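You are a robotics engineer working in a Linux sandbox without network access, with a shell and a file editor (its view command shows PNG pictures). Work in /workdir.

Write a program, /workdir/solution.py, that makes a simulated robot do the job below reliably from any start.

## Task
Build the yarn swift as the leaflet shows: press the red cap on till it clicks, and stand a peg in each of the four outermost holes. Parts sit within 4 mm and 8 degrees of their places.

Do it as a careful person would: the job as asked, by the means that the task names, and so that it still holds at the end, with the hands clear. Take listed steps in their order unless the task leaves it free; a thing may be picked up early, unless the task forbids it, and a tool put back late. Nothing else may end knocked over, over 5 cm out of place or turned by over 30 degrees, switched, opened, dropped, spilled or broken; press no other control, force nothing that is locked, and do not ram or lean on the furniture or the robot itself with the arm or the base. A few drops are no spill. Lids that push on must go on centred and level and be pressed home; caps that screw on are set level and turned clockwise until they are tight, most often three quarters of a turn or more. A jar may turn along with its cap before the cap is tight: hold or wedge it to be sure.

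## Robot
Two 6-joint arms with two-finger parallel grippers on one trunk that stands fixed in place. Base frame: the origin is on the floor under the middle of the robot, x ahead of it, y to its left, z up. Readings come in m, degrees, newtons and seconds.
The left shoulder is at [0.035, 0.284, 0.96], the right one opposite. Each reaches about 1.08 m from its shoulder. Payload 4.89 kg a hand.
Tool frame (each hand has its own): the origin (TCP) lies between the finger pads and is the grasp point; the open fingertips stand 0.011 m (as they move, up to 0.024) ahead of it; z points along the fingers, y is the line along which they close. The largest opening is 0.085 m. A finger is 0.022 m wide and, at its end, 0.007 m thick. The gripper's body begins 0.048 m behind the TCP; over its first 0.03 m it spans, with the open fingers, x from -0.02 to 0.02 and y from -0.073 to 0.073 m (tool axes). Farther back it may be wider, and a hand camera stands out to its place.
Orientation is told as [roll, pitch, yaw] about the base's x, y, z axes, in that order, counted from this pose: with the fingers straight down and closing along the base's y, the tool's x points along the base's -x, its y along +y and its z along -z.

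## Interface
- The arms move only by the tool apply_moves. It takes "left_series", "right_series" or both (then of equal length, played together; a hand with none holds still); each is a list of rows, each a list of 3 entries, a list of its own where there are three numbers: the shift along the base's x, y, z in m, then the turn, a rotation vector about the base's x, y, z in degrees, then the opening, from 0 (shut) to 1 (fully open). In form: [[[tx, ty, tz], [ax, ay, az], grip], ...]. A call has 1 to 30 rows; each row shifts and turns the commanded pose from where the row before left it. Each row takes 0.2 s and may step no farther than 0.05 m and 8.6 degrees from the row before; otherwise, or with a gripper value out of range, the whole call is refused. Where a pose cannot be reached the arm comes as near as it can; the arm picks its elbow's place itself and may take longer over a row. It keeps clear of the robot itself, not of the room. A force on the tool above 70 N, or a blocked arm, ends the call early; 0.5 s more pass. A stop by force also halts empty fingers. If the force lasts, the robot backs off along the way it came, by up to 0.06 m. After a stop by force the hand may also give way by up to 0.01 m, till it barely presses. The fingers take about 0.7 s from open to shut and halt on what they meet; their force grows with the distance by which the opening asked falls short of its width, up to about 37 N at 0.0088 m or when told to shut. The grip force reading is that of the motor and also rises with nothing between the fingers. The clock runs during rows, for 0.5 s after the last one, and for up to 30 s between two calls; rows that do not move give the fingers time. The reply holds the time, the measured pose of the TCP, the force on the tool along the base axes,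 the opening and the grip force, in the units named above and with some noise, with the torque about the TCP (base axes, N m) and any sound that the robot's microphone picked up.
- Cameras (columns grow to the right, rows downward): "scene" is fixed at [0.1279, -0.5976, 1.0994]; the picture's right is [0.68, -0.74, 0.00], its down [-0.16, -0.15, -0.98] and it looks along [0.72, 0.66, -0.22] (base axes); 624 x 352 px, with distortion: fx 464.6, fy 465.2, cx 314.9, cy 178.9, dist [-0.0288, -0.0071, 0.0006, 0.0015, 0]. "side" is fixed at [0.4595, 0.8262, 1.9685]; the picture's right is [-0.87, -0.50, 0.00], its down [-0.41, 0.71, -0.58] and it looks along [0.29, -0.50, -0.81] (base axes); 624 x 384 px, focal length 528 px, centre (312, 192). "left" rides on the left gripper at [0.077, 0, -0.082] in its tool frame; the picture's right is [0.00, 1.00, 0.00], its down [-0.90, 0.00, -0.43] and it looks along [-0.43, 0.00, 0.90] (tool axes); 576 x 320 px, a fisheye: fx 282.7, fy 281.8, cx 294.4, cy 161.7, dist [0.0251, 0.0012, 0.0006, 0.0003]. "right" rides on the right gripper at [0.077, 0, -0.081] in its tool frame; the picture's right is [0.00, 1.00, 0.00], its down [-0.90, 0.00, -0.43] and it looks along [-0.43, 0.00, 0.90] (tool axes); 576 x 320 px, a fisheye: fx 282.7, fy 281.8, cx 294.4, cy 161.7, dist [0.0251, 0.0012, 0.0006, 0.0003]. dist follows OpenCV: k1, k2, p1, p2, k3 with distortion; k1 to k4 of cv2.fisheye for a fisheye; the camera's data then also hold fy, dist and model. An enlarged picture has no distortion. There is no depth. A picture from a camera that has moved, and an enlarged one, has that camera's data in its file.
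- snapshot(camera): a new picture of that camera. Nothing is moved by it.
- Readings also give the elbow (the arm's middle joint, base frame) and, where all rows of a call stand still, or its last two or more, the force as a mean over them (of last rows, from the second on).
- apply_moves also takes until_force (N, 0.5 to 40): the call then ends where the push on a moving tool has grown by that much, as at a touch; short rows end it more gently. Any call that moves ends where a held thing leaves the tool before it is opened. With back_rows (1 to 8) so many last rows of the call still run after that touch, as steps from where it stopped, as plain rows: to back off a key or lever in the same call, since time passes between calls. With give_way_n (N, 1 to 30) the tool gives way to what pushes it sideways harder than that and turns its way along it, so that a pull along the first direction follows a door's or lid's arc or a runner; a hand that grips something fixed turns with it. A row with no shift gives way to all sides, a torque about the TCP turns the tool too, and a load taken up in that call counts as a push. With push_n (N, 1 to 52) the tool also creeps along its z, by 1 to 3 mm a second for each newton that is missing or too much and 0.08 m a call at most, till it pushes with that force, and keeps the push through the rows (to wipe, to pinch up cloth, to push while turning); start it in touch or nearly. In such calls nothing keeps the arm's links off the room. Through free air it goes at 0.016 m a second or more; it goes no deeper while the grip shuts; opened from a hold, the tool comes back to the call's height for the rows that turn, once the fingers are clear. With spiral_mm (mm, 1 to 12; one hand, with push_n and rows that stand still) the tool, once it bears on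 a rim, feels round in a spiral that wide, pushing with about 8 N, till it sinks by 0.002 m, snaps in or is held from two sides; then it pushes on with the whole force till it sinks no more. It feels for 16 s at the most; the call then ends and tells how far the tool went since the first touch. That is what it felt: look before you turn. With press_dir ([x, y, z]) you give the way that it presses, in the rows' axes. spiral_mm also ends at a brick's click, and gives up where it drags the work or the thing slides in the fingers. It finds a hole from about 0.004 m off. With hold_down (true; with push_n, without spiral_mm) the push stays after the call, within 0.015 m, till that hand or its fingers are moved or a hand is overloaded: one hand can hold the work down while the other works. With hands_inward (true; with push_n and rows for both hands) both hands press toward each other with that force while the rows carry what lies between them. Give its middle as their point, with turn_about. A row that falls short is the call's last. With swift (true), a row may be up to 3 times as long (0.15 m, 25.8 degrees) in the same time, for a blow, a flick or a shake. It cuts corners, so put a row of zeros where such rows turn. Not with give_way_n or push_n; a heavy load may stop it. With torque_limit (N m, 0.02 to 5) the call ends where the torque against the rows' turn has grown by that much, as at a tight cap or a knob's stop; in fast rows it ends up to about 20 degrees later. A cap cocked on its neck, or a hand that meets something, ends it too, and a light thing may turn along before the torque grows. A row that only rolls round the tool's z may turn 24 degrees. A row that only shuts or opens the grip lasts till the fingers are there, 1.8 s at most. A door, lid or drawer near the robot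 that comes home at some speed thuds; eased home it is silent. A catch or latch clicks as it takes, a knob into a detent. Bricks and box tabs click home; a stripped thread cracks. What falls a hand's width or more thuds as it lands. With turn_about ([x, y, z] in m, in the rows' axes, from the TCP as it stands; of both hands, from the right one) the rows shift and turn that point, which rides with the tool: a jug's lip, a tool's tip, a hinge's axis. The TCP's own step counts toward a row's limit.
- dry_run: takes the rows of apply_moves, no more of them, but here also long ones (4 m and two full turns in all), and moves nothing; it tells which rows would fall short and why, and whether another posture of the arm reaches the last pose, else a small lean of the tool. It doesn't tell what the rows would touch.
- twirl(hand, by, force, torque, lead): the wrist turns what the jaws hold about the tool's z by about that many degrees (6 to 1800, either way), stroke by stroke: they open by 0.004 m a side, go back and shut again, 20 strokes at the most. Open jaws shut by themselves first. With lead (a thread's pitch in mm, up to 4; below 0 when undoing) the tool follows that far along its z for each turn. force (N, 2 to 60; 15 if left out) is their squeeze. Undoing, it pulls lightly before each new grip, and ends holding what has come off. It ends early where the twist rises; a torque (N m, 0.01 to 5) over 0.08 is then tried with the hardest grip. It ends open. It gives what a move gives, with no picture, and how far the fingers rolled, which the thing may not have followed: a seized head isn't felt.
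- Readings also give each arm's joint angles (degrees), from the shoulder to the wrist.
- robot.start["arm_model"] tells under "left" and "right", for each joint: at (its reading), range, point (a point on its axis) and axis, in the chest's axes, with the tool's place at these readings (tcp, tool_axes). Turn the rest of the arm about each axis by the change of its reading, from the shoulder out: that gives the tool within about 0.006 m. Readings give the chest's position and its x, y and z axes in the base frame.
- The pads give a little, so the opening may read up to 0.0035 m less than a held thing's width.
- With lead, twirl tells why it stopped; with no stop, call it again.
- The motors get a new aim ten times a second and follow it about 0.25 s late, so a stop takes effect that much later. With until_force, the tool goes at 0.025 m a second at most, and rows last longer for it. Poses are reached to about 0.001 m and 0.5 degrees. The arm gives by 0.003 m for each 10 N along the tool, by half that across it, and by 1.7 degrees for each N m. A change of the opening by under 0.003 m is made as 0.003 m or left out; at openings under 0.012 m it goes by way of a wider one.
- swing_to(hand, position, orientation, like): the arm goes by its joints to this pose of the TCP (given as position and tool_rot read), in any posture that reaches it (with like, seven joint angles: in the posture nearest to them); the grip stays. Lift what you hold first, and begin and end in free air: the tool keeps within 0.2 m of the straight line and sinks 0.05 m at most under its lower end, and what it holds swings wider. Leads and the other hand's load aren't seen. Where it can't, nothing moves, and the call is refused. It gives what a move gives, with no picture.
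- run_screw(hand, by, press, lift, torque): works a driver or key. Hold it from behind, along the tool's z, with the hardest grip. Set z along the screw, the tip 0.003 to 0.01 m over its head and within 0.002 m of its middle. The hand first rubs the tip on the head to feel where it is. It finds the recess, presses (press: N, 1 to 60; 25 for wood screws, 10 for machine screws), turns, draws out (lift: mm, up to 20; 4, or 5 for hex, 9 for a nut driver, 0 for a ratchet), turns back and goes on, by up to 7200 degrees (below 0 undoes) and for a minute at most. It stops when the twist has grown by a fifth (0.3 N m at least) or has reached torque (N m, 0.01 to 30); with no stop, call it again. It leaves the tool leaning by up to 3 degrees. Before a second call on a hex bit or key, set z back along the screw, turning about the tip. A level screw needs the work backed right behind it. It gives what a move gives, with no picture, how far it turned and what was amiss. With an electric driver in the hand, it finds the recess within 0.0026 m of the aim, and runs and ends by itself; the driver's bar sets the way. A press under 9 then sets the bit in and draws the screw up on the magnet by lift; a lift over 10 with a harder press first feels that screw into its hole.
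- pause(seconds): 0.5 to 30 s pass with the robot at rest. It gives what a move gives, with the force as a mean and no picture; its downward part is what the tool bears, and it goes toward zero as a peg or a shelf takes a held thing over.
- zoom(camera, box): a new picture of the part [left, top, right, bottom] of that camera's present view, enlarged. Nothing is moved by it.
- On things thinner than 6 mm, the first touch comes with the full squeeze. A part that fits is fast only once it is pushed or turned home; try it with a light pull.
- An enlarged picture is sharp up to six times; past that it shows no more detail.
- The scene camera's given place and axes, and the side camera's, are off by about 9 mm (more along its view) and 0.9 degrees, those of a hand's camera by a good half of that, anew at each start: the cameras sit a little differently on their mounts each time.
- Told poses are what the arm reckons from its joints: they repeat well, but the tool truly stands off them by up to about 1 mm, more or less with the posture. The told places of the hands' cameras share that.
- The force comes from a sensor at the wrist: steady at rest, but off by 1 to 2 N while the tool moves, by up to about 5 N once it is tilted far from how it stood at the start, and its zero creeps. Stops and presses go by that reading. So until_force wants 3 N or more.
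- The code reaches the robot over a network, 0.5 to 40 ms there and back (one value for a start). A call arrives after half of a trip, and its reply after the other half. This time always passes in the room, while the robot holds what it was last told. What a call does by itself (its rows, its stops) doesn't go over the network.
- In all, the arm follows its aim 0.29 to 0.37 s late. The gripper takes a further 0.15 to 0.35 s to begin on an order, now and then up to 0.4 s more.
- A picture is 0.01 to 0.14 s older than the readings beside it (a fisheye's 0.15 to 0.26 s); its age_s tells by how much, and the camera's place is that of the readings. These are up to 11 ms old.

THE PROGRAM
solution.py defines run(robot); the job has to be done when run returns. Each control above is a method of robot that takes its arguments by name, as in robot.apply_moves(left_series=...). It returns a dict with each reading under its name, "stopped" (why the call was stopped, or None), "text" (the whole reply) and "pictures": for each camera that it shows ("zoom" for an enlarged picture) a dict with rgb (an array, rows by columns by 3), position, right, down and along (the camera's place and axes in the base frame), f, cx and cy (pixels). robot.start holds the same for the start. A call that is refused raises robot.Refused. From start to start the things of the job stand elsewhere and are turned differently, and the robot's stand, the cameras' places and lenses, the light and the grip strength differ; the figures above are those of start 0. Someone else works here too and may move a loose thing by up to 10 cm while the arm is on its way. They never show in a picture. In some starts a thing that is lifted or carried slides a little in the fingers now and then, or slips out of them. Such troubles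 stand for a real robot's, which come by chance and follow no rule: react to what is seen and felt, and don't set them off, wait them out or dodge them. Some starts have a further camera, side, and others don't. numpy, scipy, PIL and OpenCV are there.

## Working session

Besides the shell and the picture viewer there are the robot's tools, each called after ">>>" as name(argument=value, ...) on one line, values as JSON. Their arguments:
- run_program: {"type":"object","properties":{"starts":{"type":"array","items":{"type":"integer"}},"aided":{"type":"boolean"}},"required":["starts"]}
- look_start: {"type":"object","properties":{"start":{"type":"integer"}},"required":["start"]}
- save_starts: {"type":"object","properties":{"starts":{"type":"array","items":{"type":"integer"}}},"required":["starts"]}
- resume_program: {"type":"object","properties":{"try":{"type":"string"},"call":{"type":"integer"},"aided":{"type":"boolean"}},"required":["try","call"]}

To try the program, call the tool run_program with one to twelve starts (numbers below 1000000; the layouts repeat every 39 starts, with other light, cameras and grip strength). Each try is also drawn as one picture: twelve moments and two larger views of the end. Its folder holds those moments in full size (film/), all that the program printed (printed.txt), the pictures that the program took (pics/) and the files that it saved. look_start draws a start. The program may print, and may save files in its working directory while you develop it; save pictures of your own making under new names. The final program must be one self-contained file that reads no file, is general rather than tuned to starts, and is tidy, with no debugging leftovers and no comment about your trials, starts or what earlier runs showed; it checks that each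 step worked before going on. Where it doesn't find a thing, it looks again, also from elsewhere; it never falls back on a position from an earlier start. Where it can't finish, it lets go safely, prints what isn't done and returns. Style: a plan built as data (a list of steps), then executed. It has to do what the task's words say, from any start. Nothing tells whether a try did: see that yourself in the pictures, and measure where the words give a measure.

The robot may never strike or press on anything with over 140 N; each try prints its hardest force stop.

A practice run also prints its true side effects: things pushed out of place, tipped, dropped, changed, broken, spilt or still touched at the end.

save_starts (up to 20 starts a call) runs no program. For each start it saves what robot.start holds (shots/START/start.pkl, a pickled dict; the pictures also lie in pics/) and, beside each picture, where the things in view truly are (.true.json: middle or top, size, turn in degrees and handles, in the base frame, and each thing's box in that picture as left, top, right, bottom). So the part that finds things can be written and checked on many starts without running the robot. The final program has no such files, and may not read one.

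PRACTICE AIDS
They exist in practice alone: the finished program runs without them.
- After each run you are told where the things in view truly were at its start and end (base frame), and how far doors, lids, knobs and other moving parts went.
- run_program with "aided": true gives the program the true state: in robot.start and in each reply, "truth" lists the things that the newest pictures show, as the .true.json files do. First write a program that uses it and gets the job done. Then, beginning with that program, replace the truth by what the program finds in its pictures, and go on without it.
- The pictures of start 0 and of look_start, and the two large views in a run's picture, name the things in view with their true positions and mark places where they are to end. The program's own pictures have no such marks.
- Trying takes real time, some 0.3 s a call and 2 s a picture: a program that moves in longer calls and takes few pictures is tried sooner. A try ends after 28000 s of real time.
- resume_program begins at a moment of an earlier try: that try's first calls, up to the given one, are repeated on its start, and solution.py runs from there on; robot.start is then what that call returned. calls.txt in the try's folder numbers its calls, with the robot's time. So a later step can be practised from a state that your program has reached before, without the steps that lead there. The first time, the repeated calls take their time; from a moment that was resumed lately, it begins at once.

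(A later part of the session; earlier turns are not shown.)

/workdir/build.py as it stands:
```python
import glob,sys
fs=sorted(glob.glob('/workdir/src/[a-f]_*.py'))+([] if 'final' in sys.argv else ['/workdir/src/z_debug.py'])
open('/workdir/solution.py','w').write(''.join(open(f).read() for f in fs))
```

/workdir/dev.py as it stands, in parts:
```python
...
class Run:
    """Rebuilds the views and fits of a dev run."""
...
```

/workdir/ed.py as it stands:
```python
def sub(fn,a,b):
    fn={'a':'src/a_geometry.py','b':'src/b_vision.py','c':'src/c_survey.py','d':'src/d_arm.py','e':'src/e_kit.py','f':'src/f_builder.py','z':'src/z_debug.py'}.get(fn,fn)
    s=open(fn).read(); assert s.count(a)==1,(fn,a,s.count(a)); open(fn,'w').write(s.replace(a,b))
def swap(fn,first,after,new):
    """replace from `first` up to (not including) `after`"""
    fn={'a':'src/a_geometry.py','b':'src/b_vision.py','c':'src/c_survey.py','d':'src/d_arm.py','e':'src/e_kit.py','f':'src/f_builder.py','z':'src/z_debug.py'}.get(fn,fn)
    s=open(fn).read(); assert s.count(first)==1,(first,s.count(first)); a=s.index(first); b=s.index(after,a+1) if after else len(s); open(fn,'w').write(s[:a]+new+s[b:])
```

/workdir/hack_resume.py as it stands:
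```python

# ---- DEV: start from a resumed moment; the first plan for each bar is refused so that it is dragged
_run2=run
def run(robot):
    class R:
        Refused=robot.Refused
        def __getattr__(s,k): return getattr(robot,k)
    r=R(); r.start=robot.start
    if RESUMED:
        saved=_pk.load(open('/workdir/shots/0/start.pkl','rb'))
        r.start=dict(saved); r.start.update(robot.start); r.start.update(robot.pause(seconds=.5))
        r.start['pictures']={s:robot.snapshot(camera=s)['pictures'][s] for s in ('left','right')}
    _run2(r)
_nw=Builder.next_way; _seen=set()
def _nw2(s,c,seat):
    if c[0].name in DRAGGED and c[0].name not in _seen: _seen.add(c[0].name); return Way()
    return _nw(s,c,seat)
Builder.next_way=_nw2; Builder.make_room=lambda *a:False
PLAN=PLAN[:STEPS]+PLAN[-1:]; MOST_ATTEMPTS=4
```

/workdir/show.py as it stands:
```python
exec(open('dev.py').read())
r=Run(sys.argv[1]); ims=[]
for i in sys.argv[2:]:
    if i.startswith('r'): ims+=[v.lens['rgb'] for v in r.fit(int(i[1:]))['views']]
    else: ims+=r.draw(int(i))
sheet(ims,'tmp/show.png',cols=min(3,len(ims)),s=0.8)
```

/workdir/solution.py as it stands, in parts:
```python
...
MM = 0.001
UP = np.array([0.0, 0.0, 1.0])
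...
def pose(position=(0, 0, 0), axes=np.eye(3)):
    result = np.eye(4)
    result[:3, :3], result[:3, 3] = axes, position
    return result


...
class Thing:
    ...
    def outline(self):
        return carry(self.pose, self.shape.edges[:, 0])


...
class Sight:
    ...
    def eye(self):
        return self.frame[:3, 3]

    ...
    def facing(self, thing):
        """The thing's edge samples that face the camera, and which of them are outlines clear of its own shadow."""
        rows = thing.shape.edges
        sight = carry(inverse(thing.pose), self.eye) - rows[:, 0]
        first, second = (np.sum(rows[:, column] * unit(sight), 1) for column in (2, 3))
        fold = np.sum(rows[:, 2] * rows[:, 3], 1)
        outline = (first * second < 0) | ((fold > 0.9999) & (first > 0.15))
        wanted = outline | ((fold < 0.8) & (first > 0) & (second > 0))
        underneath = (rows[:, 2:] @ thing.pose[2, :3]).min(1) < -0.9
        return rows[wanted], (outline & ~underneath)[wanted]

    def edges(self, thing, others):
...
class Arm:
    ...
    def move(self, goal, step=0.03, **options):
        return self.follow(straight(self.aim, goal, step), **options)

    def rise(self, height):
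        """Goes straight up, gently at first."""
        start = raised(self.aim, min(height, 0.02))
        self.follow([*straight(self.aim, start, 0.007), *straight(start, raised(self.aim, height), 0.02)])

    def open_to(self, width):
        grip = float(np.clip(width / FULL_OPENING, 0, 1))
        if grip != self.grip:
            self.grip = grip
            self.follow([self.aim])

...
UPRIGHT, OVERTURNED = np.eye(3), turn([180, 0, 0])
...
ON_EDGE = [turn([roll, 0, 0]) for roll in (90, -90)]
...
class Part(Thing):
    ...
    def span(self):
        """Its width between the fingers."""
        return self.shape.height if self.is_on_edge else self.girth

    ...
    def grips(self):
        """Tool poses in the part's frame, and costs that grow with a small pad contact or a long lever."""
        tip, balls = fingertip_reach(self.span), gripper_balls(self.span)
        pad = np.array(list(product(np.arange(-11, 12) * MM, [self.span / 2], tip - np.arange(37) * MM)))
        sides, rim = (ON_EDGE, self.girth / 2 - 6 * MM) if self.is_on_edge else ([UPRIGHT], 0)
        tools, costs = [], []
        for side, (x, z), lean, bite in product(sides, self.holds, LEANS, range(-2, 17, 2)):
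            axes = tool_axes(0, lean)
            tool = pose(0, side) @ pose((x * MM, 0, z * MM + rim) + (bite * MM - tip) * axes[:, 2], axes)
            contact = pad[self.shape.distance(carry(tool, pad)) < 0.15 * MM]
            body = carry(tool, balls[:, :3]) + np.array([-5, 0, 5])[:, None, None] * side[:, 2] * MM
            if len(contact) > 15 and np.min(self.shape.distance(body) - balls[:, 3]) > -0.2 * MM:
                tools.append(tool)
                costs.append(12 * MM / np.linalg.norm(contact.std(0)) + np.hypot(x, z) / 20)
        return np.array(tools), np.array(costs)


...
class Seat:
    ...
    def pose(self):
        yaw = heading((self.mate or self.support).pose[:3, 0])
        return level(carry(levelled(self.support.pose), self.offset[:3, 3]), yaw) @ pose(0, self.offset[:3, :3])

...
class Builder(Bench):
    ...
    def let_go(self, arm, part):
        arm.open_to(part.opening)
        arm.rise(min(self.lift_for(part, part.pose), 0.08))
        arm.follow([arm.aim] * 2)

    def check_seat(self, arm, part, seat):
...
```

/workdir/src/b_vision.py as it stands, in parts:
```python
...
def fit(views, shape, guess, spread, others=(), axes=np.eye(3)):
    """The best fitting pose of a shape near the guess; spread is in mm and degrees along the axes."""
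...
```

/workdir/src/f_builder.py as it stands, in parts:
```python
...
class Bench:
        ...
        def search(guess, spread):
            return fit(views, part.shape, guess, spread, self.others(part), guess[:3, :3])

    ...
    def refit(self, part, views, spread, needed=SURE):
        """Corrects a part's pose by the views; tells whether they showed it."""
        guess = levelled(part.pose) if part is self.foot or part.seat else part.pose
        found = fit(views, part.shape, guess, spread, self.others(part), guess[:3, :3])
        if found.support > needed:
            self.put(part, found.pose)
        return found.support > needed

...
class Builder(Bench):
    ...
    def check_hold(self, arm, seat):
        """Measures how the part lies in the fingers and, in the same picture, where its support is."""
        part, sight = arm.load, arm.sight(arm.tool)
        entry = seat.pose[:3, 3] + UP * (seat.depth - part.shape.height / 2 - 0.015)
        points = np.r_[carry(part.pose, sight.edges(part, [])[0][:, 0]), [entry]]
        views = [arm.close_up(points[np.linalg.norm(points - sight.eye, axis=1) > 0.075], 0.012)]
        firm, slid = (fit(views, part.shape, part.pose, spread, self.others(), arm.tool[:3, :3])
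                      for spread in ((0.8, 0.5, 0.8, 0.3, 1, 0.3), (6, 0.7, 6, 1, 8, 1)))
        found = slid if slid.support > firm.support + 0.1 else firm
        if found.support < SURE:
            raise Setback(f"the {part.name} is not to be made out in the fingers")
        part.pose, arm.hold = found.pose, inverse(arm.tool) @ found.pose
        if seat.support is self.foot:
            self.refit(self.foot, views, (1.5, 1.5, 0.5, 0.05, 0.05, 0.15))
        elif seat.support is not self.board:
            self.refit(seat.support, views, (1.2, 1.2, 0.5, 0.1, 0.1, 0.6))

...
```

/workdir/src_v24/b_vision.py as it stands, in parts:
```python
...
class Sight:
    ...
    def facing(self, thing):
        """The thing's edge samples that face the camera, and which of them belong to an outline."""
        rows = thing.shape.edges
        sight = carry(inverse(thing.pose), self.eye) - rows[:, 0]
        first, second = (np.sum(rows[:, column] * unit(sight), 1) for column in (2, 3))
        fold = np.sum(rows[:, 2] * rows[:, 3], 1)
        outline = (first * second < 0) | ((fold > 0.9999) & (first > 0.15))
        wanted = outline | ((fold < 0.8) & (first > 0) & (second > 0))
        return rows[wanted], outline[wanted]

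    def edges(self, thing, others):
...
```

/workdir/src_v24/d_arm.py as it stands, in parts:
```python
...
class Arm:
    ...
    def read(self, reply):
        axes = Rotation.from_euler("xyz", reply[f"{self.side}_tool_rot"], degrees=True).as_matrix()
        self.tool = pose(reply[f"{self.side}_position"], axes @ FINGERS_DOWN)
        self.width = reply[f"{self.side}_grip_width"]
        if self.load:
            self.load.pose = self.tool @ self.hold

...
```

```bash
cd /workdir && cat > /tmp/p8.py <<'EOF'
from ed import *
sub('b','''        """The thing's edge samples that face the camera, and which of them are outlines clear of its own shadow."""''','''        """The thing's edge samples that face the camera, and which of them belong to an outline."""''')
sub('b','''        underneath = (rows[:, 2:] @ thing.pose[2, :3]).min(1) < -0.9
        return rows[wanted], (outline & ~underneath)[wanted]
''','''        return rows[wanted], outline[wanted]
''')
sub('e','return self.shape.height if self.is_on_edge','return self.shape.thickness if self.is_on_edge')
sub('e','''        sides, rim = (ON_EDGE, self.girth / 2 - 6 * MM) if self.is_on_edge else ([UPRIGHT], 0)
        tools, costs = [], []
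''','''        sides, rim, tools, costs = [np.eye(4)], 0, [], []
        if self.is_on_edge:
            sides, rim = [pose(self.shape.middle, side) for side in ON_EDGE], self.girth / 2 - 6 * MM
''')
sub('e','tool = pose(0, side) @ pose((x','tool = side @ pose((x')
sub('e','side[:, 2] * MM','side[:3, 2] * MM')
sub('f','''        arm.open_to(part.opening)
        arm.rise(min(''','''        arm.open_to(part.opening)
        if part.is_on_edge:
            arm.move(arm.aim @ pose(-0.03 * UP), 0.007)
        arm.rise(min(''')
EOF
PYTHONPATH=. python3 /tmp/p8.py; awk 'length>120' src/[a-f]*.py; python3 t_plan.py 0 7 | cut -c1-120; python3 t_move.py 5 1 "hub" ; python3 build.py; echo "RESUMED=1; STEPS=4; DRAGGED=[]" >> solution.py; cat hack_resume.py >> solution.py; sed -i 's/MOST_ATTEMPTS=4$/MOST_ATTEMPTS=5/' solution.py
```

```text
0 [0.89 0.1 ]
   cross foot l cost 4.9 pick y0 l-0 place y45 l-0 at [0.89 0.1 ] tcp [-45.     0.    20.48]  0.3s
   hub        r cost 5.3 pick y90 l25 place y30 l25 at [0.89 0.1 ] tcp [ -0.   -10.06  21.58]  1.3s
   lower arm  l cost 4.6 pick y0 l-0 place y-45 l-0 at [0.89 0.1 ] tcp [-45.    0.   18.2]  0.2s
   upper arm  l cost 4.9 pick y0 l-0 place y45 l-0 at [0.89 0.1 ] tcp [-45.    0.   18.2]  0.3s
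   collar     l cost 4.4 pick y-30 l10 place y-45 l10 at [0.89 0.1 ] tcp [-2.74  1.58 20.92]  0.1s
   cap        r cost 5.0 pick y45 l20 place y30 l20 at [0.89 0.1 ] tcp [-5.45 -5.45 19.16]  0.4s
   press left y0 l10 0.9
   align -45 4.3 ('left', 'y-90 l-0', array([-0.04,  0.  ,  0.02])) 0.7s
   align -30 4.1 ('left', 'y-75 l-0', array([-0.04,  0.  ,  0.02])) 0.5s
   align 30 3.8 ('left', 'y-15 l-0', array([-0.04,  0.  ,  0.02])) 0.4s
   align 45 3.8 ('left', 'y0 l-0', array([-0.04,  0.  ,  0.02])) 0.5s
   peg 1      l cost 1.9 pick y-30 l30 place y-0 l30 at [0.99 0.2 ] tcp [-3.9   2.25  7.81]  5.7s
   peg 4      r cost 2.8 pick y15 l40 place y30 l40 at [ 0.99 -0.01] tcp [-5.6  -1.5   6.91]  3.3s
   peg 3      r cost 1.9 pick y15 l30 place y30 l30 at [0.78 0.2 ] tcp [-4.35 -1.17  7.81]  1.2s
   peg 2      l cost 2.3 pick y-30 l35 place y-15 l35 at [ 0.78 -0.01] tcp [-4.48  2.59  7.39]  0.3s
   align -10 4.0 ('left', 'y-55 l-0', array([-0.04,  0.  ,  0.02])) 0.5s
   align 10 3.9 ('left', 'y-35 l-0', array([-0.04,  0.  ,  0.02])) 0.4s
7 [0.83 0.04]
   cross foot l cost 4.2 pick y11 l10 place y45 l10 at [0.83 0.04] tcp [47.51 -0.   14.26]  0.3s
   hub        l cost 2.5 pick y-45 l10 place y-15 l10 at [0.83 0.04] tcp [-1.7  1.7 13.6]  0.3s
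   lower arm  l cost 4.6 pick y0 l-0 place y-45 l-0 at [0.83 0.04] tcp [-45.    0.   18.2]  0.2s
   upper arm  l cost 4.9 pick y0 l-0 place y45 l-0 at [0.83 0.04] tcp [-45.    0.   18.2]  0.2s
   collar     r cost 4.4 pick y-15 l10 place y45 l10 at [0.83 0.04] tcp [-3.05  0.82 20.92]  0.2s
   cap        r cost 3.5 pick y0 l10 place y15 l10 at [0.83 0.04] tcp [-3.56  0.   18.21]  0.2s
   press left y-15 l10 0.8
   align -45 4.2 ('left', 'y-90 l-0', array([-0.04,  0.  ,  0.02])) 0.9s
   align -30 4.1 ('left', 'y-75 l-0', array([-0.04,  0.  ,  0.02])) 0.5s
   align 30 3.8 ('left', 'y-15 l-0', array([-0.04,  0.  ,  0.02])) 0.6s
   align 45 3.8 ('left', 'y0 l-0', array([-0.04,  0.  ,  0.02])) 0.9s
   peg 1      l cost 1.9 pick y-30 l30 place y-15 l30 at [0.94 0.15] tcp [-3.9   2.25  7.81]  8.8s
   peg 4      r cost 1.9 pick y15 l30 place y15 l30 at [ 0.94 -0.06] tcp [-4.35 -1.17  7.81]  5.0s
   peg 3      r cost 1.9 pick y15 l30 place y30 l30 at [0.73 0.15] tcp [-4.35 -1.17  7.81]  1.9s
   peg 2      l cost 2.1 pick y-45 l30 place y-30 l30 at [ 0.73 -0.06] tcp [-3.19  3.19  7.81]  0.4s
   align -10 4.0 ('left', 'y-55 l-0', array([-0.04,  0.  ,  0.02])) 0.4s
   align 10 3.9 ('left', 'y-35 l-0', array([-0.04,  0.  ,  0.02])) 0.8s
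Counter({('ok', ()): 1})
```

>>> resume_program(try="018_start78", call=80, aided=true)

```text
start 78: the program ran to its end; ended at 625 s after 213 calls; force stops 0; side effects: none; picture: runs/027_start78/film.png
truly, at the start (base frame, m): cross foot middle [0.875, 0.335, 0.763], turned 0.0 degrees; swift hub middle [0.932, -0.288, 0.764], turned 162.0 degrees; brass collar middle [0.711, -0.158, 0.757], turned -136.0 degrees; swift arm middle [0.9, 0.413, 0.768], turned 0.0 degrees; swift arm middle [0.9, 0.477, 0.768], turned 0.0 degrees; yarn peg middle [0.875, -0.13, 0.803], turned -90.0 degrees; yarn peg middle [0.875, -0.18, 0.803], turned -90.0 degrees; yarn peg middle [0.875, -0.23, 0.803], turned -90.0 degrees; yarn peg middle [0.875, -0.28, 0.803], turned -90.0 degrees; spindle cap middle [0.909, -0.067, 0.76], turned 50.0 degrees; spindle foot middle [0.885, 0.095, 0.802], turned -45.0 degrees; yarn swift project board middle [0.89, 0.095, 0.753], turned -90.0 degrees
truly, at the end (base frame, m): cross foot middle [0.884, 0.096, 0.763], turned 45.0 degrees; swift hub middle [0.932, -0.288, 0.764], turned 162.0 degrees; brass collar middle [0.711, -0.158, 0.757], turned -136.0 degrees; swift arm middle [0.9, 0.413, 0.768], turned 0.0 degrees; swift arm middle [0.9, 0.477, 0.768], turned 0.0 degrees; yarn peg middle [0.875, -0.13, 0.803], turned -90.0 degrees; yarn peg middle [0.875, -0.18, 0.803], turned -90.0 degrees; yarn peg middle [0.875, -0.23, 0.803], turned -90.0 degrees; yarn peg middle [0.875, -0.28, 0.803], turned -90.0 degrees; spindle cap middle [0.909, -0.067, 0.76], turned 50.0 degrees
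slot the cross foot into the spindle foot: the cross foot is not where it was
slot the cross foot into the spindle foot: the cross foot is not to be made out in the fingers
The yarn swift is built.
```

```bash
cd /workdir && sed -n '/TRANSFER/,$p' runs/027_start78/debug.txt | awk '!/sup 0\.[0-4]/ || /\[[0-9]+\] sup/' | grep -v "move left\|FOLLOW_UP\|END" | head -60 | cut -c1-205
```

```text
[ 354.7 #89] TRANSFER cross foot left cost 5.0 pick [833.25 251.24 807.74] y10 l-0 seat [863.   295.   775.03] real 287
[ 354.7 #89] PICK 
[ 377.3 #92] CONFIRM cross foot
[ 377.3 #93]    fit69 CROSS_FOOT [93] sup 0.97 [877.51 258.42 770.84] yaw 10.2 tilt 90.0 d [-0.14  0.34  0.48] [ 0.13 -0.2  -0.4 ] | cross foot err [-0.49  0.42 -0.16] yaw 10.0 tilt 90 0.2s
[ 383.2 #96] PLACE 
[ 385.6 #98]    fit70 CROSS_FOOT [98] sup 0.94 [863.44 294.89 820.91] yaw -0.3 tilt 48.1 d [-0.16  0.73 -0.32] [ 0.02 -0.24  0.04] | cross foot err [-0.56  0.89 -0.09] yaw 0.0 tilt 48 0.1s
[ 385.6 #98]    fit71 CROSS_FOOT [98] sup 0.94 [863.45 294.88 820.97] yaw -0.4 tilt 48.1 d [-0.16  0.76 -0.37] [-0.03 -0.35  0.04] | cross foot err [-0.55  0.88 -0.03] yaw 0.0 tilt 48 0.2s
[ 389.4 #99] SET_DOWN [817.99 270.82 802.22] y0 l-42
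[ 390.8 #100]   -> set_down True
[ 396.0 #104] CHECK_SEAT [863.   295.   775.03] yaw 0.0 tilt 48.0
[ 396.0 #104] CONFIRM cross foot
[ 396.0 #105]    fit72 CROSS_FOOT [105] sup 0.13 [864.35 290.02 774.99] yaw -0.0 tilt 47.6 d [ 0.72 -4.13 -3.53] [ 0.26 -0.11  0.15] | cross foot err [ 0.35 13.02 11.99] yaw 0.0 tilt 0 0.2s
[ 404.1 #109]    fit73 CROSS_FOOT [107, 109] sup 0.55 [864.36 279.18 771.93] yaw 0.0 tilt 49.2 d [  0.75  -9.14 -13.62] [-1.36 -0.13  0.18] | cross foot err [0.36 2.18 8.93] yaw 0.0 tilt 0 0.9s
[ 404.1 #109]    fit74 CROSS_FOOT [107, 109] sup 0.54 [862.16 279.18 771.93] yaw 0.1 tilt 49.3 d [ -0.84  -8.28 -13.83] [-1.3  -0.09  0.  ] | cross foot err [-1.84  2.18  8.93] yaw 0.0 tilt 0 0.9s
[ 404.1 #109]    fit75 CROSS_FOOT [107, 109] sup 0.55 [864.28 279.06 771.76] yaw 0.0 tilt 51.0 d [  0.67  -9.09 -13.82] [-3.18 -0.1   0.21] | cross foot err [0.28 2.06 8.76] yaw 0.0 tilt 0 0.8s
[ 404.1 #109]    fit76 CROSS_FOOT [107, 109] sup 0.58 [864.13 279.08 771.73] yaw 0.1 tilt 51.1 d [  1.13  -8.21 -14.04] [-3.05 -0.08  0.05] | cross foot err [0.13 2.08 8.73] yaw 0.0 tilt 0 0.9s
[ 404.1 #109]    fit77 CROSS_FOOT [107, 109] sup 0.57 [864.35 279.04 771.8 ] yaw 0.1 tilt 51.2 d [ 0.07 -0.05  0.  ] [-0.18 -0.06  0.01] | cross foot err [0.35 2.04 8.8 ] yaw 0.0 tilt 0 1.0s
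[ 404.1 #109]    fit78 CROSS_FOOT [107, 109] sup 0.57 [864.35 279.04 771.8 ] yaw 0.1 tilt 51.2 d [ 0.21 -0.07  0.01] [-0.13 -0.03 -0.06] | cross foot err [0.35 2.04 8.8 ] yaw 0.0 tilt 0 0.9s
[ 404.1 #109]    fit79 CROSS_FOOT [107, 109] sup 0.50 [793.72 279.   771.77] yaw -0.1 tilt 51.1 d [ 4.37 -0.02  0.09] [ 0.05  0.1  -0.1 ] | cross foot err [-70.28   2.     8.77] yaw 0.0 tilt 0 0.9s
[ 404.1 #109]    fit80 CROSS_FOOT [107, 109] sup 0.51 [818.81 278.98 771.78] yaw -0.0 tilt 51.2 d [ 4.46 -0.03  0.03] [-0.01  0.07 -0.05] | cross foot err [-45.19   1.98   8.78] yaw 0.0 tilt 0 0.9s
[ 404.1 #109]    fit81 CROSS_FOOT [107, 109] sup 0.50 [843.46 279.01 771.83] yaw 0.0 tilt 51.2 d [ 4.11 -0.05  0.04] [ 0.03  0.04 -0.06] | cross foot err [-20.54   2.01   8.83] yaw 0.0 tilt 0 0.9s
[ 404.1 #109]    fit82 CROSS_FOOT [107, 109] sup 0.55 [862.99 279.08 771.73] yaw 0.1 tilt 51.2 d [-26.35   0.08  -0.  ] [0.02 0.01 0.01] | cross foot err [-1.01  2.08  8.73] yaw 0.0 tilt 0 0.8s
[ 404.1 #109]    fit85 CROSS_FOOT [107, 109] sup 0.56 [864.33 278.79 772.53] yaw 0.0 tilt 51.1 d [-0.02  2.15 -2.05] [ 0.08 -0.01 -0.1 ] | cross foot err [0.33 1.79 9.53] yaw 0.0 tilt 0 1.0s
[ 404.1 #109]   !! confirm the cross foot is not where it was
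[ 404.1 #109]   !! check_seat the cross foot is not where it was
[ 404.1 #109]   !! transfer the cross foot is not where it was
[ 404.1 #109] RECOVER False
[ 422.6 #113] FIND cross foot
[ 422.6 #113] SURVEY 
[ 454.7 #132]    fit93 CROSS_FOOT [130, 132] sup 0.95 [863.82 277.37 763.21] yaw 0.0 tilt 0.1 d [-0.1   2.38 -1.44] [-0.04 -0.05 -1.97] | cross foot err [-0.18  0.37  0.21] yaw 0.0 tilt 0 0.8s
[ 454.7 #132] TRANSFER cross foot left cost 4.4 pick [816.29 277.36 777.43] y0 l10 seat [885.28  94.94 764.65] real 393
[ 454.7 #132] MEASURE_SWIFT left
[ 460.9 #136]    fit94 SPINDLE_FOOT [134, 136] sup 0.78 [884.94  94.94 763.56] yaw -45.0 tilt 0.0 d [-0.24 -0.25 -1.08] [ 0.01 -0.01 -0.04] | spindle foot err [-0.06 -0.06  0.56] yaw -45.0 tilt 0 1.3s
[ 460.9 #136] PICK 
[ 466.7 #138] CONFIRM cross foot
[ 466.7 #139]    fit95 CROSS_FOOT [139] sup 0.97 [863.64 277.69 762.75] yaw 0.1 tilt 0.2 d [-0.17  0.32 -0.46] [-0.02 -0.11  0.05] | cross foot err [-0.36  0.69 -0.25] yaw 0.0 tilt 0 0.3s
[ 473.7 #142] PLACE 
[ 478.1 #144]    fit96 CROSS_FOOT [144] sup 0.97 [885.08  95.71 884.31] yaw 45.2 tilt 0.2 d [-0.45  0.21  0.43] [-0.01 -0.1  -0.06] | cross foot err [0.08 0.71 0.31] yaw 45.0 tilt 0 0.2s
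[ 478.1 #144]    fit97 CROSS_FOOT [144] sup 0.97 [885.18  95.81 884.28] yaw 45.2 tilt 0.2 d [-0.58  0.21  0.49] [-0.01 -0.08 -0.06] | cross foot err [0.18 0.81 0.28] yaw 45.0 tilt 0 0.2s
[ 478.1 #144]    fit98 SPINDLE_FOOT [144] sup 0.88 [882.41  96.76 763.04] yaw -44.8 tilt 0.0 d [-3.07 -0.49 -0.52] [-0.   -0.    0.22] | spindle foot err [-2.59  1.76  0.04] yaw -45.0 tilt 0 0.4s
[ 480.3 #145] THREAD [848.71  62.58 777.73] y45 l10
[ 508.2 #152]   -> thread False
[ 510.0 #153] MEASURE_SWIFT left
[ 518.1 #157]    fit99 SPINDLE_FOOT [155, 157] sup 0.91 [884.55  95.89 763.42] yaw -44.9 tilt 0.0 d [2.13 0.88 0.38] [ 0.01  0.   -0.15] | spindle foot err [-0.45  0.89  0.42] yaw -45.0 tilt 0 1.3s
[ 521.9 #159]    fit100 CROSS_FOOT [159] sup 0.02 [884.88  96.28 884.16] yaw 44.8 tilt 0.2 d [-0.01  0.07 -0.03] [0.01 0.05 0.03] | cross foot err [  9.88  10.28 -29.84] yaw 45.0 tilt 40 0.3s
[ 521.9 #159]    fit101 CROSS_FOOT [159] sup 0.23 [887.88  98.16 896.74] yaw 44.9 tilt 6.8 d [ -5.55  -0.68 -11.84] [-0.33  6.64 -0.05] | cross foot err [ 12.88  12.16 -17.26] yaw 45.0 tilt 40 0.2s
[ 521.9 #159]   !! place the cross foot is not to be made out in the fingers
[ 521.9 #159]   !! transfer the cross foot is not to be made out in the fingers
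[ 521.9 #159] RECOVER False
[ 521.9 #159] PUT_DOWN 
[ 541.9 #167] FIND cross foot
[ 541.9 #167] SURVEY 
[ 573.1 #186]    fit108 CROSS_FOOT [184, 186] sup 0.83 [865.25 294.85 763.07] yaw -0.1 tilt 0.1 d [ 1.19  1.89 -1.58] [-0.01 -0.09  1.88] | cross foot err [ 0.25 -0.15  0.07] yaw 0.0 tilt 0 1.1s
[ 573.1 #186] TRANSFER cross foot left cost 4.6 pick [817.72 294.95 777.25] y-0 l10 seat [884.55  95.89 763.42] real 537
[ 573.1 #186] MEASURE_SWIFT left
[ 580.3 #190]    fit109 SPINDLE_FOOT [188, 190] sup 0.81 [884.71  95.27 763.41] yaw -45.0 tilt 0.0 d [ 0.55 -0.33 -0.  ] [ 0.01 -0.01 -0.04] | spindle foot err [-0.29  0.27  0.41] yaw -45.0 tilt 0 1.1s
[ 580.3 #190] PICK 
[ 585.7 #192] CONFIRM cross foot
[ 585.7 #193]    fit110 CROSS_FOOT [193] sup 0.98 [865.04 295.05 762.84] yaw -0.0 tilt 0.2 d [-0.21  0.2  -0.23] [-0.01 -0.11  0.09] | cross foot err [ 0.04  0.05 -0.16] yaw 0.0 tilt 0 0.2s
[ 592.4 #196] PLACE 
```

```bash
cd /workdir && python3 show.py 027_start78 98; sed -n '/fit98 /,/thread False/p' runs/027_start78/debug.txt | cut -c1-260; cat > /tmp/st2.py <<'EOF'
import re,glob,numpy as np,collections
G=collections.defaultdict(list)
for f in sorted(glob.glob('runs/0[12]*/debug.txt')):
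    if int(f[5:8])<14: continue
    ctx='';L=open(f).read().split('\n');held=None;last=None
    for i,l in enumerate(L):
        m=re.search(r'\] ([A-Z_]{3,}) ',l+' ')
        if m: ctx=m.group(1)
        m=re.search(r'fit(\d+) (\w+) \[([\d, ]+)\] sup ([\d.]+) .* d \[([^\]]+)\].*err \[([^\]]+)\]',l)
        if not m: continue
        e=np.array(m.group(6).split(),float); d=np.array(m.group(5).split(),float); s=float(m.group(4))
        if m.group(2)=='SPINDLE_FOOT':
            if ',' not in m.group(3) and held and s>.6 and last is not None:
                G[held[0]].append((np.linalg.norm((e-held[1])[:2]),np.linalg.norm((last-held[1])[:2]),np.linalg.norm(d[:2]),s))
                if G[held[0]][-1][0]>2.2: print(f[5:-10],m.group(1),held[0],s,'d',d,'e',e,'held',held[1])
            if s>.6: last=e
        elif ',' not in m.group(3) and s>.6: held=m.group(2),e
for k,v in G.items():
    v=np.array(v); print(k,len(v),'rel err after',np.percentile(v[:,0],[50,90,97,100]).round(1),'before',np.percentile(v[:,1],[50,90,97,100]).round(1),'d',np.percentile(v[:,2],[50,90,97,100]).round(1))
EOF
python3 /tmp/st2.py | tail -40
```

```text
[ 478.1 #144]    fit98 SPINDLE_FOOT [144] sup 0.88 [882.41  96.76 763.04] yaw -44.8 tilt 0.0 d [-3.07 -0.49 -0.52] [-0.   -0.    0.22] | spindle foot err [-2.59  1.76  0.04] yaw -45.0 tilt 0 0.4s
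[ 480.3 #145]    move left 4 {'until_force': 5} [848.1  61.8 887.7] F [0.0, 0.1, -2.0] T [-0.07, 0.05, 0.01] w 0.0439 []
[ 480.3 #145] THREAD [848.71  62.58 777.73] y45 l10
[ 483.6 #146]    move left 30 {'until_force': 5} [848.8  62.2 868.2] F [0.2, 0.0, -2.2] T [-0.06, 0.08, 0.0] w 0.0439 ['stopped in row 14 (left hand): TOUCH']
[ 485.5 #147]    move left 30 {'until_force': 8} [849.3  62.5 851.6] F [0.3, 0.5, -2.0] T [-0.11, 0.07, -0.01] w 0.0439 ['stopped in row 7 (left hand): TOUCH']
[ 486.7 #148]    move left 30 {'until_force': 5} [848.7  62.6 845. ] F [0.1, 0.2, -2.0] T [-0.07, 0.06, -0.01] w 0.0439 ['stopped in row 3 (left hand): TOUCH']
[ 488.6 #149]    move left 29 {'until_force': 8} [848.4  61.6 826.7] F [-0.5, 0.4, 0.8] T [-0.06, 0.0, -0.01] w 0.0439 ['stopped in row 6 (left hand): TOUCH']
[ 489.8 #150]    move left 26 {'until_force': 5} [848.5  62.1 826.7] F [-0.7, -0.7, 0.0] T [0.02, -0.1, -0.03] w 0.0439 ['stopped in row 3 (left hand): TOUCH']
[ 490.9 #151]    move left 25 {'until_force': 8} [848.5  61.7 826.6] F [-0.7, 0.0, 1.0] T [-0.03, -0.03, 0.0] w 0.0439 ['stopped in row 3 (left hand): TOUCH']
[ 508.2 #152]    move left 1 {'push_n': 8, 'spiral_mm': 2, 'press_dir': [0, 0, -1]} [846.9  62.8 826.4] F [1.7, -2.7, 6.2] T [-0.1, 0.04, -0.04] w 0.0439 ['the left tool went since the first touch: [-0.0013, 0.001, -0.0006]']
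[ 508.2 #152]   -> thread False
016_start43 66 COLLAR 0.75 d [-0.37 -0.56 -0.16] e [-1.21  1.97 -1.  ] held [0.77 0.1  0.41]
016_start43 74 CAP 0.64 d [0.38 0.49 0.23] e [ 0.93 -0.03 -0.02] held [-3.6  -0.99  2.45]
016_start46 33 CROSS_FOOT 0.89 d [-1.8  -0.64  0.06] e [-0.53  1.97 -0.61] held [ 0.95  0.19 -1.02]
016_start46 53 LOWER_ARM 0.93 d [-0.    1.79  0.02] e [ 3.01  2.46 -0.58] held [0.35 1.7  0.27]
019_start91 53 UPPER_ARM 0.85 d [ 0.   -1.82 -0.23] e [-1.31 -1.22 -0.99] held [ 0.68  0.96 -1.76]
019_start97 33 CROSS_FOOT 0.9 d [ 0.27 -0.27 -0.27] e [-0.14  0.2  -0.36] held [ 1.49  2.13 -0.82]
027_start78 98 CROSS_FOOT 0.88 d [-3.07 -0.49 -0.52] e [-2.59  1.76  0.04] held [0.18 0.81 0.28]
CROSS_FOOT 71 rel err after [0.7 1.3 2.3 2.9] before [0.7 1.4 1.8 2.2] d [0.5 1.3 1.9 3.1]
HUB 59 rel err after [0.5 1.  1.4 1.9] before [0.7 1.3 1.7 2.3] d [0.5 1.  1.5 1.9]
UPPER_ARM 55 rel err after [0.6 1.2 1.9 3. ] before [0.7 1.2 1.6 2.7] d [0.7 1.  1.5 1.8]
COLLAR 39 rel err after [0.6 1.3 2.  2.7] before [0.8 1.5 2.3 2.4] d [0.5 1.2 1.8 1.8]
CAP 21 rel err after [0.8 1.8 2.9 4.6] before [0.7 1.5 2.7 4. ] d [0.5 1.  1.4 1.9]
LOWER_ARM 1 rel err after [2.8 2.8 2.8 2.8] before [1.5 1.5 1.5 1.5] d [1.8 1.8 1.8 1.8]
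```

View /workdir/tmp/show.png

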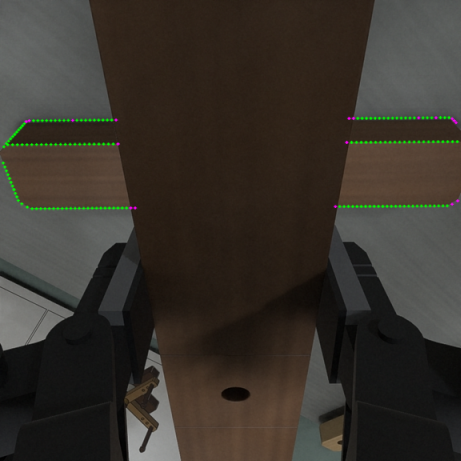

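```bash
cd /workdir && cat > /tmp/st3.py <<'EOF'
import re,glob,numpy as np,collections
G=collections.defaultdict(list); R=np.array([[1,-1],[1,1]])/2**.5
H=collections.defaultdict(collections.Counter)
for f in sorted(glob.glob('runs/0[12]*/debug.txt')):
    if int(f[5:8])<14: continue
    L=open(f).read().split('\n');held=None;last=None;name=None;goal=None
    for i,l in enumerate(L):
        m=re.search(r'TRANSFER (\w+( foot| arm)?)',l)
        if m: name=m.group(1)
        m=re.search(r'THREAD \[([^\]]+)\]',l)
        if m: goal=float(m.group(1).split()[2]); ev=[]
        m=re.search(r"move \w+ \d+ \{(.*?)\} \[([^\]]+)\]",l)
        if m and goal:
            left=float(m.group(2).split()[2])-goal
            if 'spiral' in l: ev.append(f'S{left/5:.0f}')
            elif 'TOUCH' in l and left>5: ev.append(('n' if ': 8' in m.group(1) else 't')+f'{left/5:.0f}')
        if '-> thread' in l: H[name][' '.join(ev)+(' ok' if 'True' in l else ' FAIL')]+=1; goal=None
        m=re.search(r'fit(\d+) (\w+) \[([\d, ]+)\] sup ([\d.]+) .* d \[([^\]]+)\].*err \[([^\]]+)\]',l)
        if not m: continue
        e=np.array(m.group(6).split(),float); s=float(m.group(4))
        if m.group(2)=='SPINDLE_FOOT':
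            if ',' not in m.group(3) and held and s>.6 and last is not None: G[held[0]].append(np.r_[R@(e-held[1])[:2],R@(last-held[1])[:2]])
            if s>.6: last=e
        elif ',' not in m.group(3) and s>.6: held=m.group(2),e
for k,v in G.items(): print(k,len(v),'rms after(along,across) before',np.sqrt((np.array(v)**2).mean(0)).round(2))
for k,v in H.items(): print(k,sum(v.values()),v.most_common())
EOF
python3 /tmp/st3.py
```

```text
CROSS_FOOT 71 rms after(along,across) before [0.76 0.55 0.57 0.68]
HUB 59 rms after(along,across) before [0.56 0.43 0.66 0.62]
UPPER_ARM 55 rms after(along,across) before [0.59 0.66 0.49 0.79]
COLLAR 39 rms after(along,across) before [0.68 0.56 0.89 0.54]
CAP 21 rms after(along,across) before [0.82 1.1  0.69 0.97]
LOWER_ARM 1 rms after(along,across) before [1.34 2.42 1.34 0.64]
cross foot 77 [(' ok', 52), ('t3 n2 S-0 ok', 5), ('t3 n3 S-0 ok', 4), ('t2 n2 S-0 ok', 3), ('t3 n3 S0 ok', 3), ('t3 ok', 3), ('t5 n5 S0 ok', 2), ('t18 n3 t3 n3 S0 ok', 2), ('t2 ok', 1), ('t17 ok', 1), ('t18 n15 t13 n10 t10 n10 S10 FAIL', 1)]
hub 71 [(' ok', 70), ('t15 ok', 1)]
lower arm 70 [(' ok', 61), ('t9 ok', 7), ('t9 n9 S0 ok', 2)]
upper arm 72 [(' ok', 32), ('t2 n2 S-0 ok', 12), ('t2 n1 S-0 ok', 4), ('t7 ok', 3), ('t2 n2 S0 ok', 2), ('t2 ok', 2), ('t3 n2 t2 n1 S-0 ok', 2), ('t8 n2 t2 n1 S-0 ok', 1), ('t2 n1 t1 n1 S-1 ok', 1), ('t8 ok', 1), ('t3 n2 t2 n2 S-0 ok', 1), ('t2 n1 S-1 ok', 1), ('t7 n1 t1 n1 S-0 ok', 1), ('t1 ok', 1), ('t2 n2 S-1 ok', 1), ('t7 n2 t2 n2 S-0 ok', 1), ('t2 n1 t1 n1 S1 ok', 1), ('t4 n4 S2 ok', 1), ('t2 n1 S0 ok', 1), ('t4 n4 S0 ok', 1), ('t2 n1 t1 ok', 1), ('t4 n4 S4 FAIL', 1)]
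collar 56 [(' ok', 54), ('t6 ok', 1), ('t2 ok', 1)]
cap 53 [(' ok', 48), ('t2 ok', 5)]
```

```bash
cd /workdir && cat > /tmp/p9.py <<'EOF'
from ed import *
sub('f','''            self.refit(self.foot, views, (1.5, 1.5, 0.5, 0.05, 0.05, 0.15))
''','''            lengthwise = 0.1 if part.is_bar else 1.5    # a bar hides what tells where along its length the foot is
            self.refit(self.foot, views, (lengthwise, 1.5, 0.5, 0.05, 0.05, 0.15))
''')
EOF
PYTHONPATH=. python3 /tmp/p9.py; awk 'length>120' src/[a-f]*.py; python3 - <<'EOF'
import os; os.chdir('/workdir')
exec(open('dev.py').read())
for run,i in (('027_start78',98),('016_start46',33),('019_start91',53)):
    R=Run(run); a=R.fit(i); a['spread']=(.1,1.5,.5,.05,.05,.15); r=fit(**a); print(r.support,(r.pose-a['guess'])[:3,3]@a['axes']*1e3)
EOF
python3 build.py
```

```text
0.7573371510379385 [-0.   -0.58 -0.31]
0.5658424381828636 [-0.01 -0.53 -0.05]
0.85 [ 0.   -1.82 -0.23]
```

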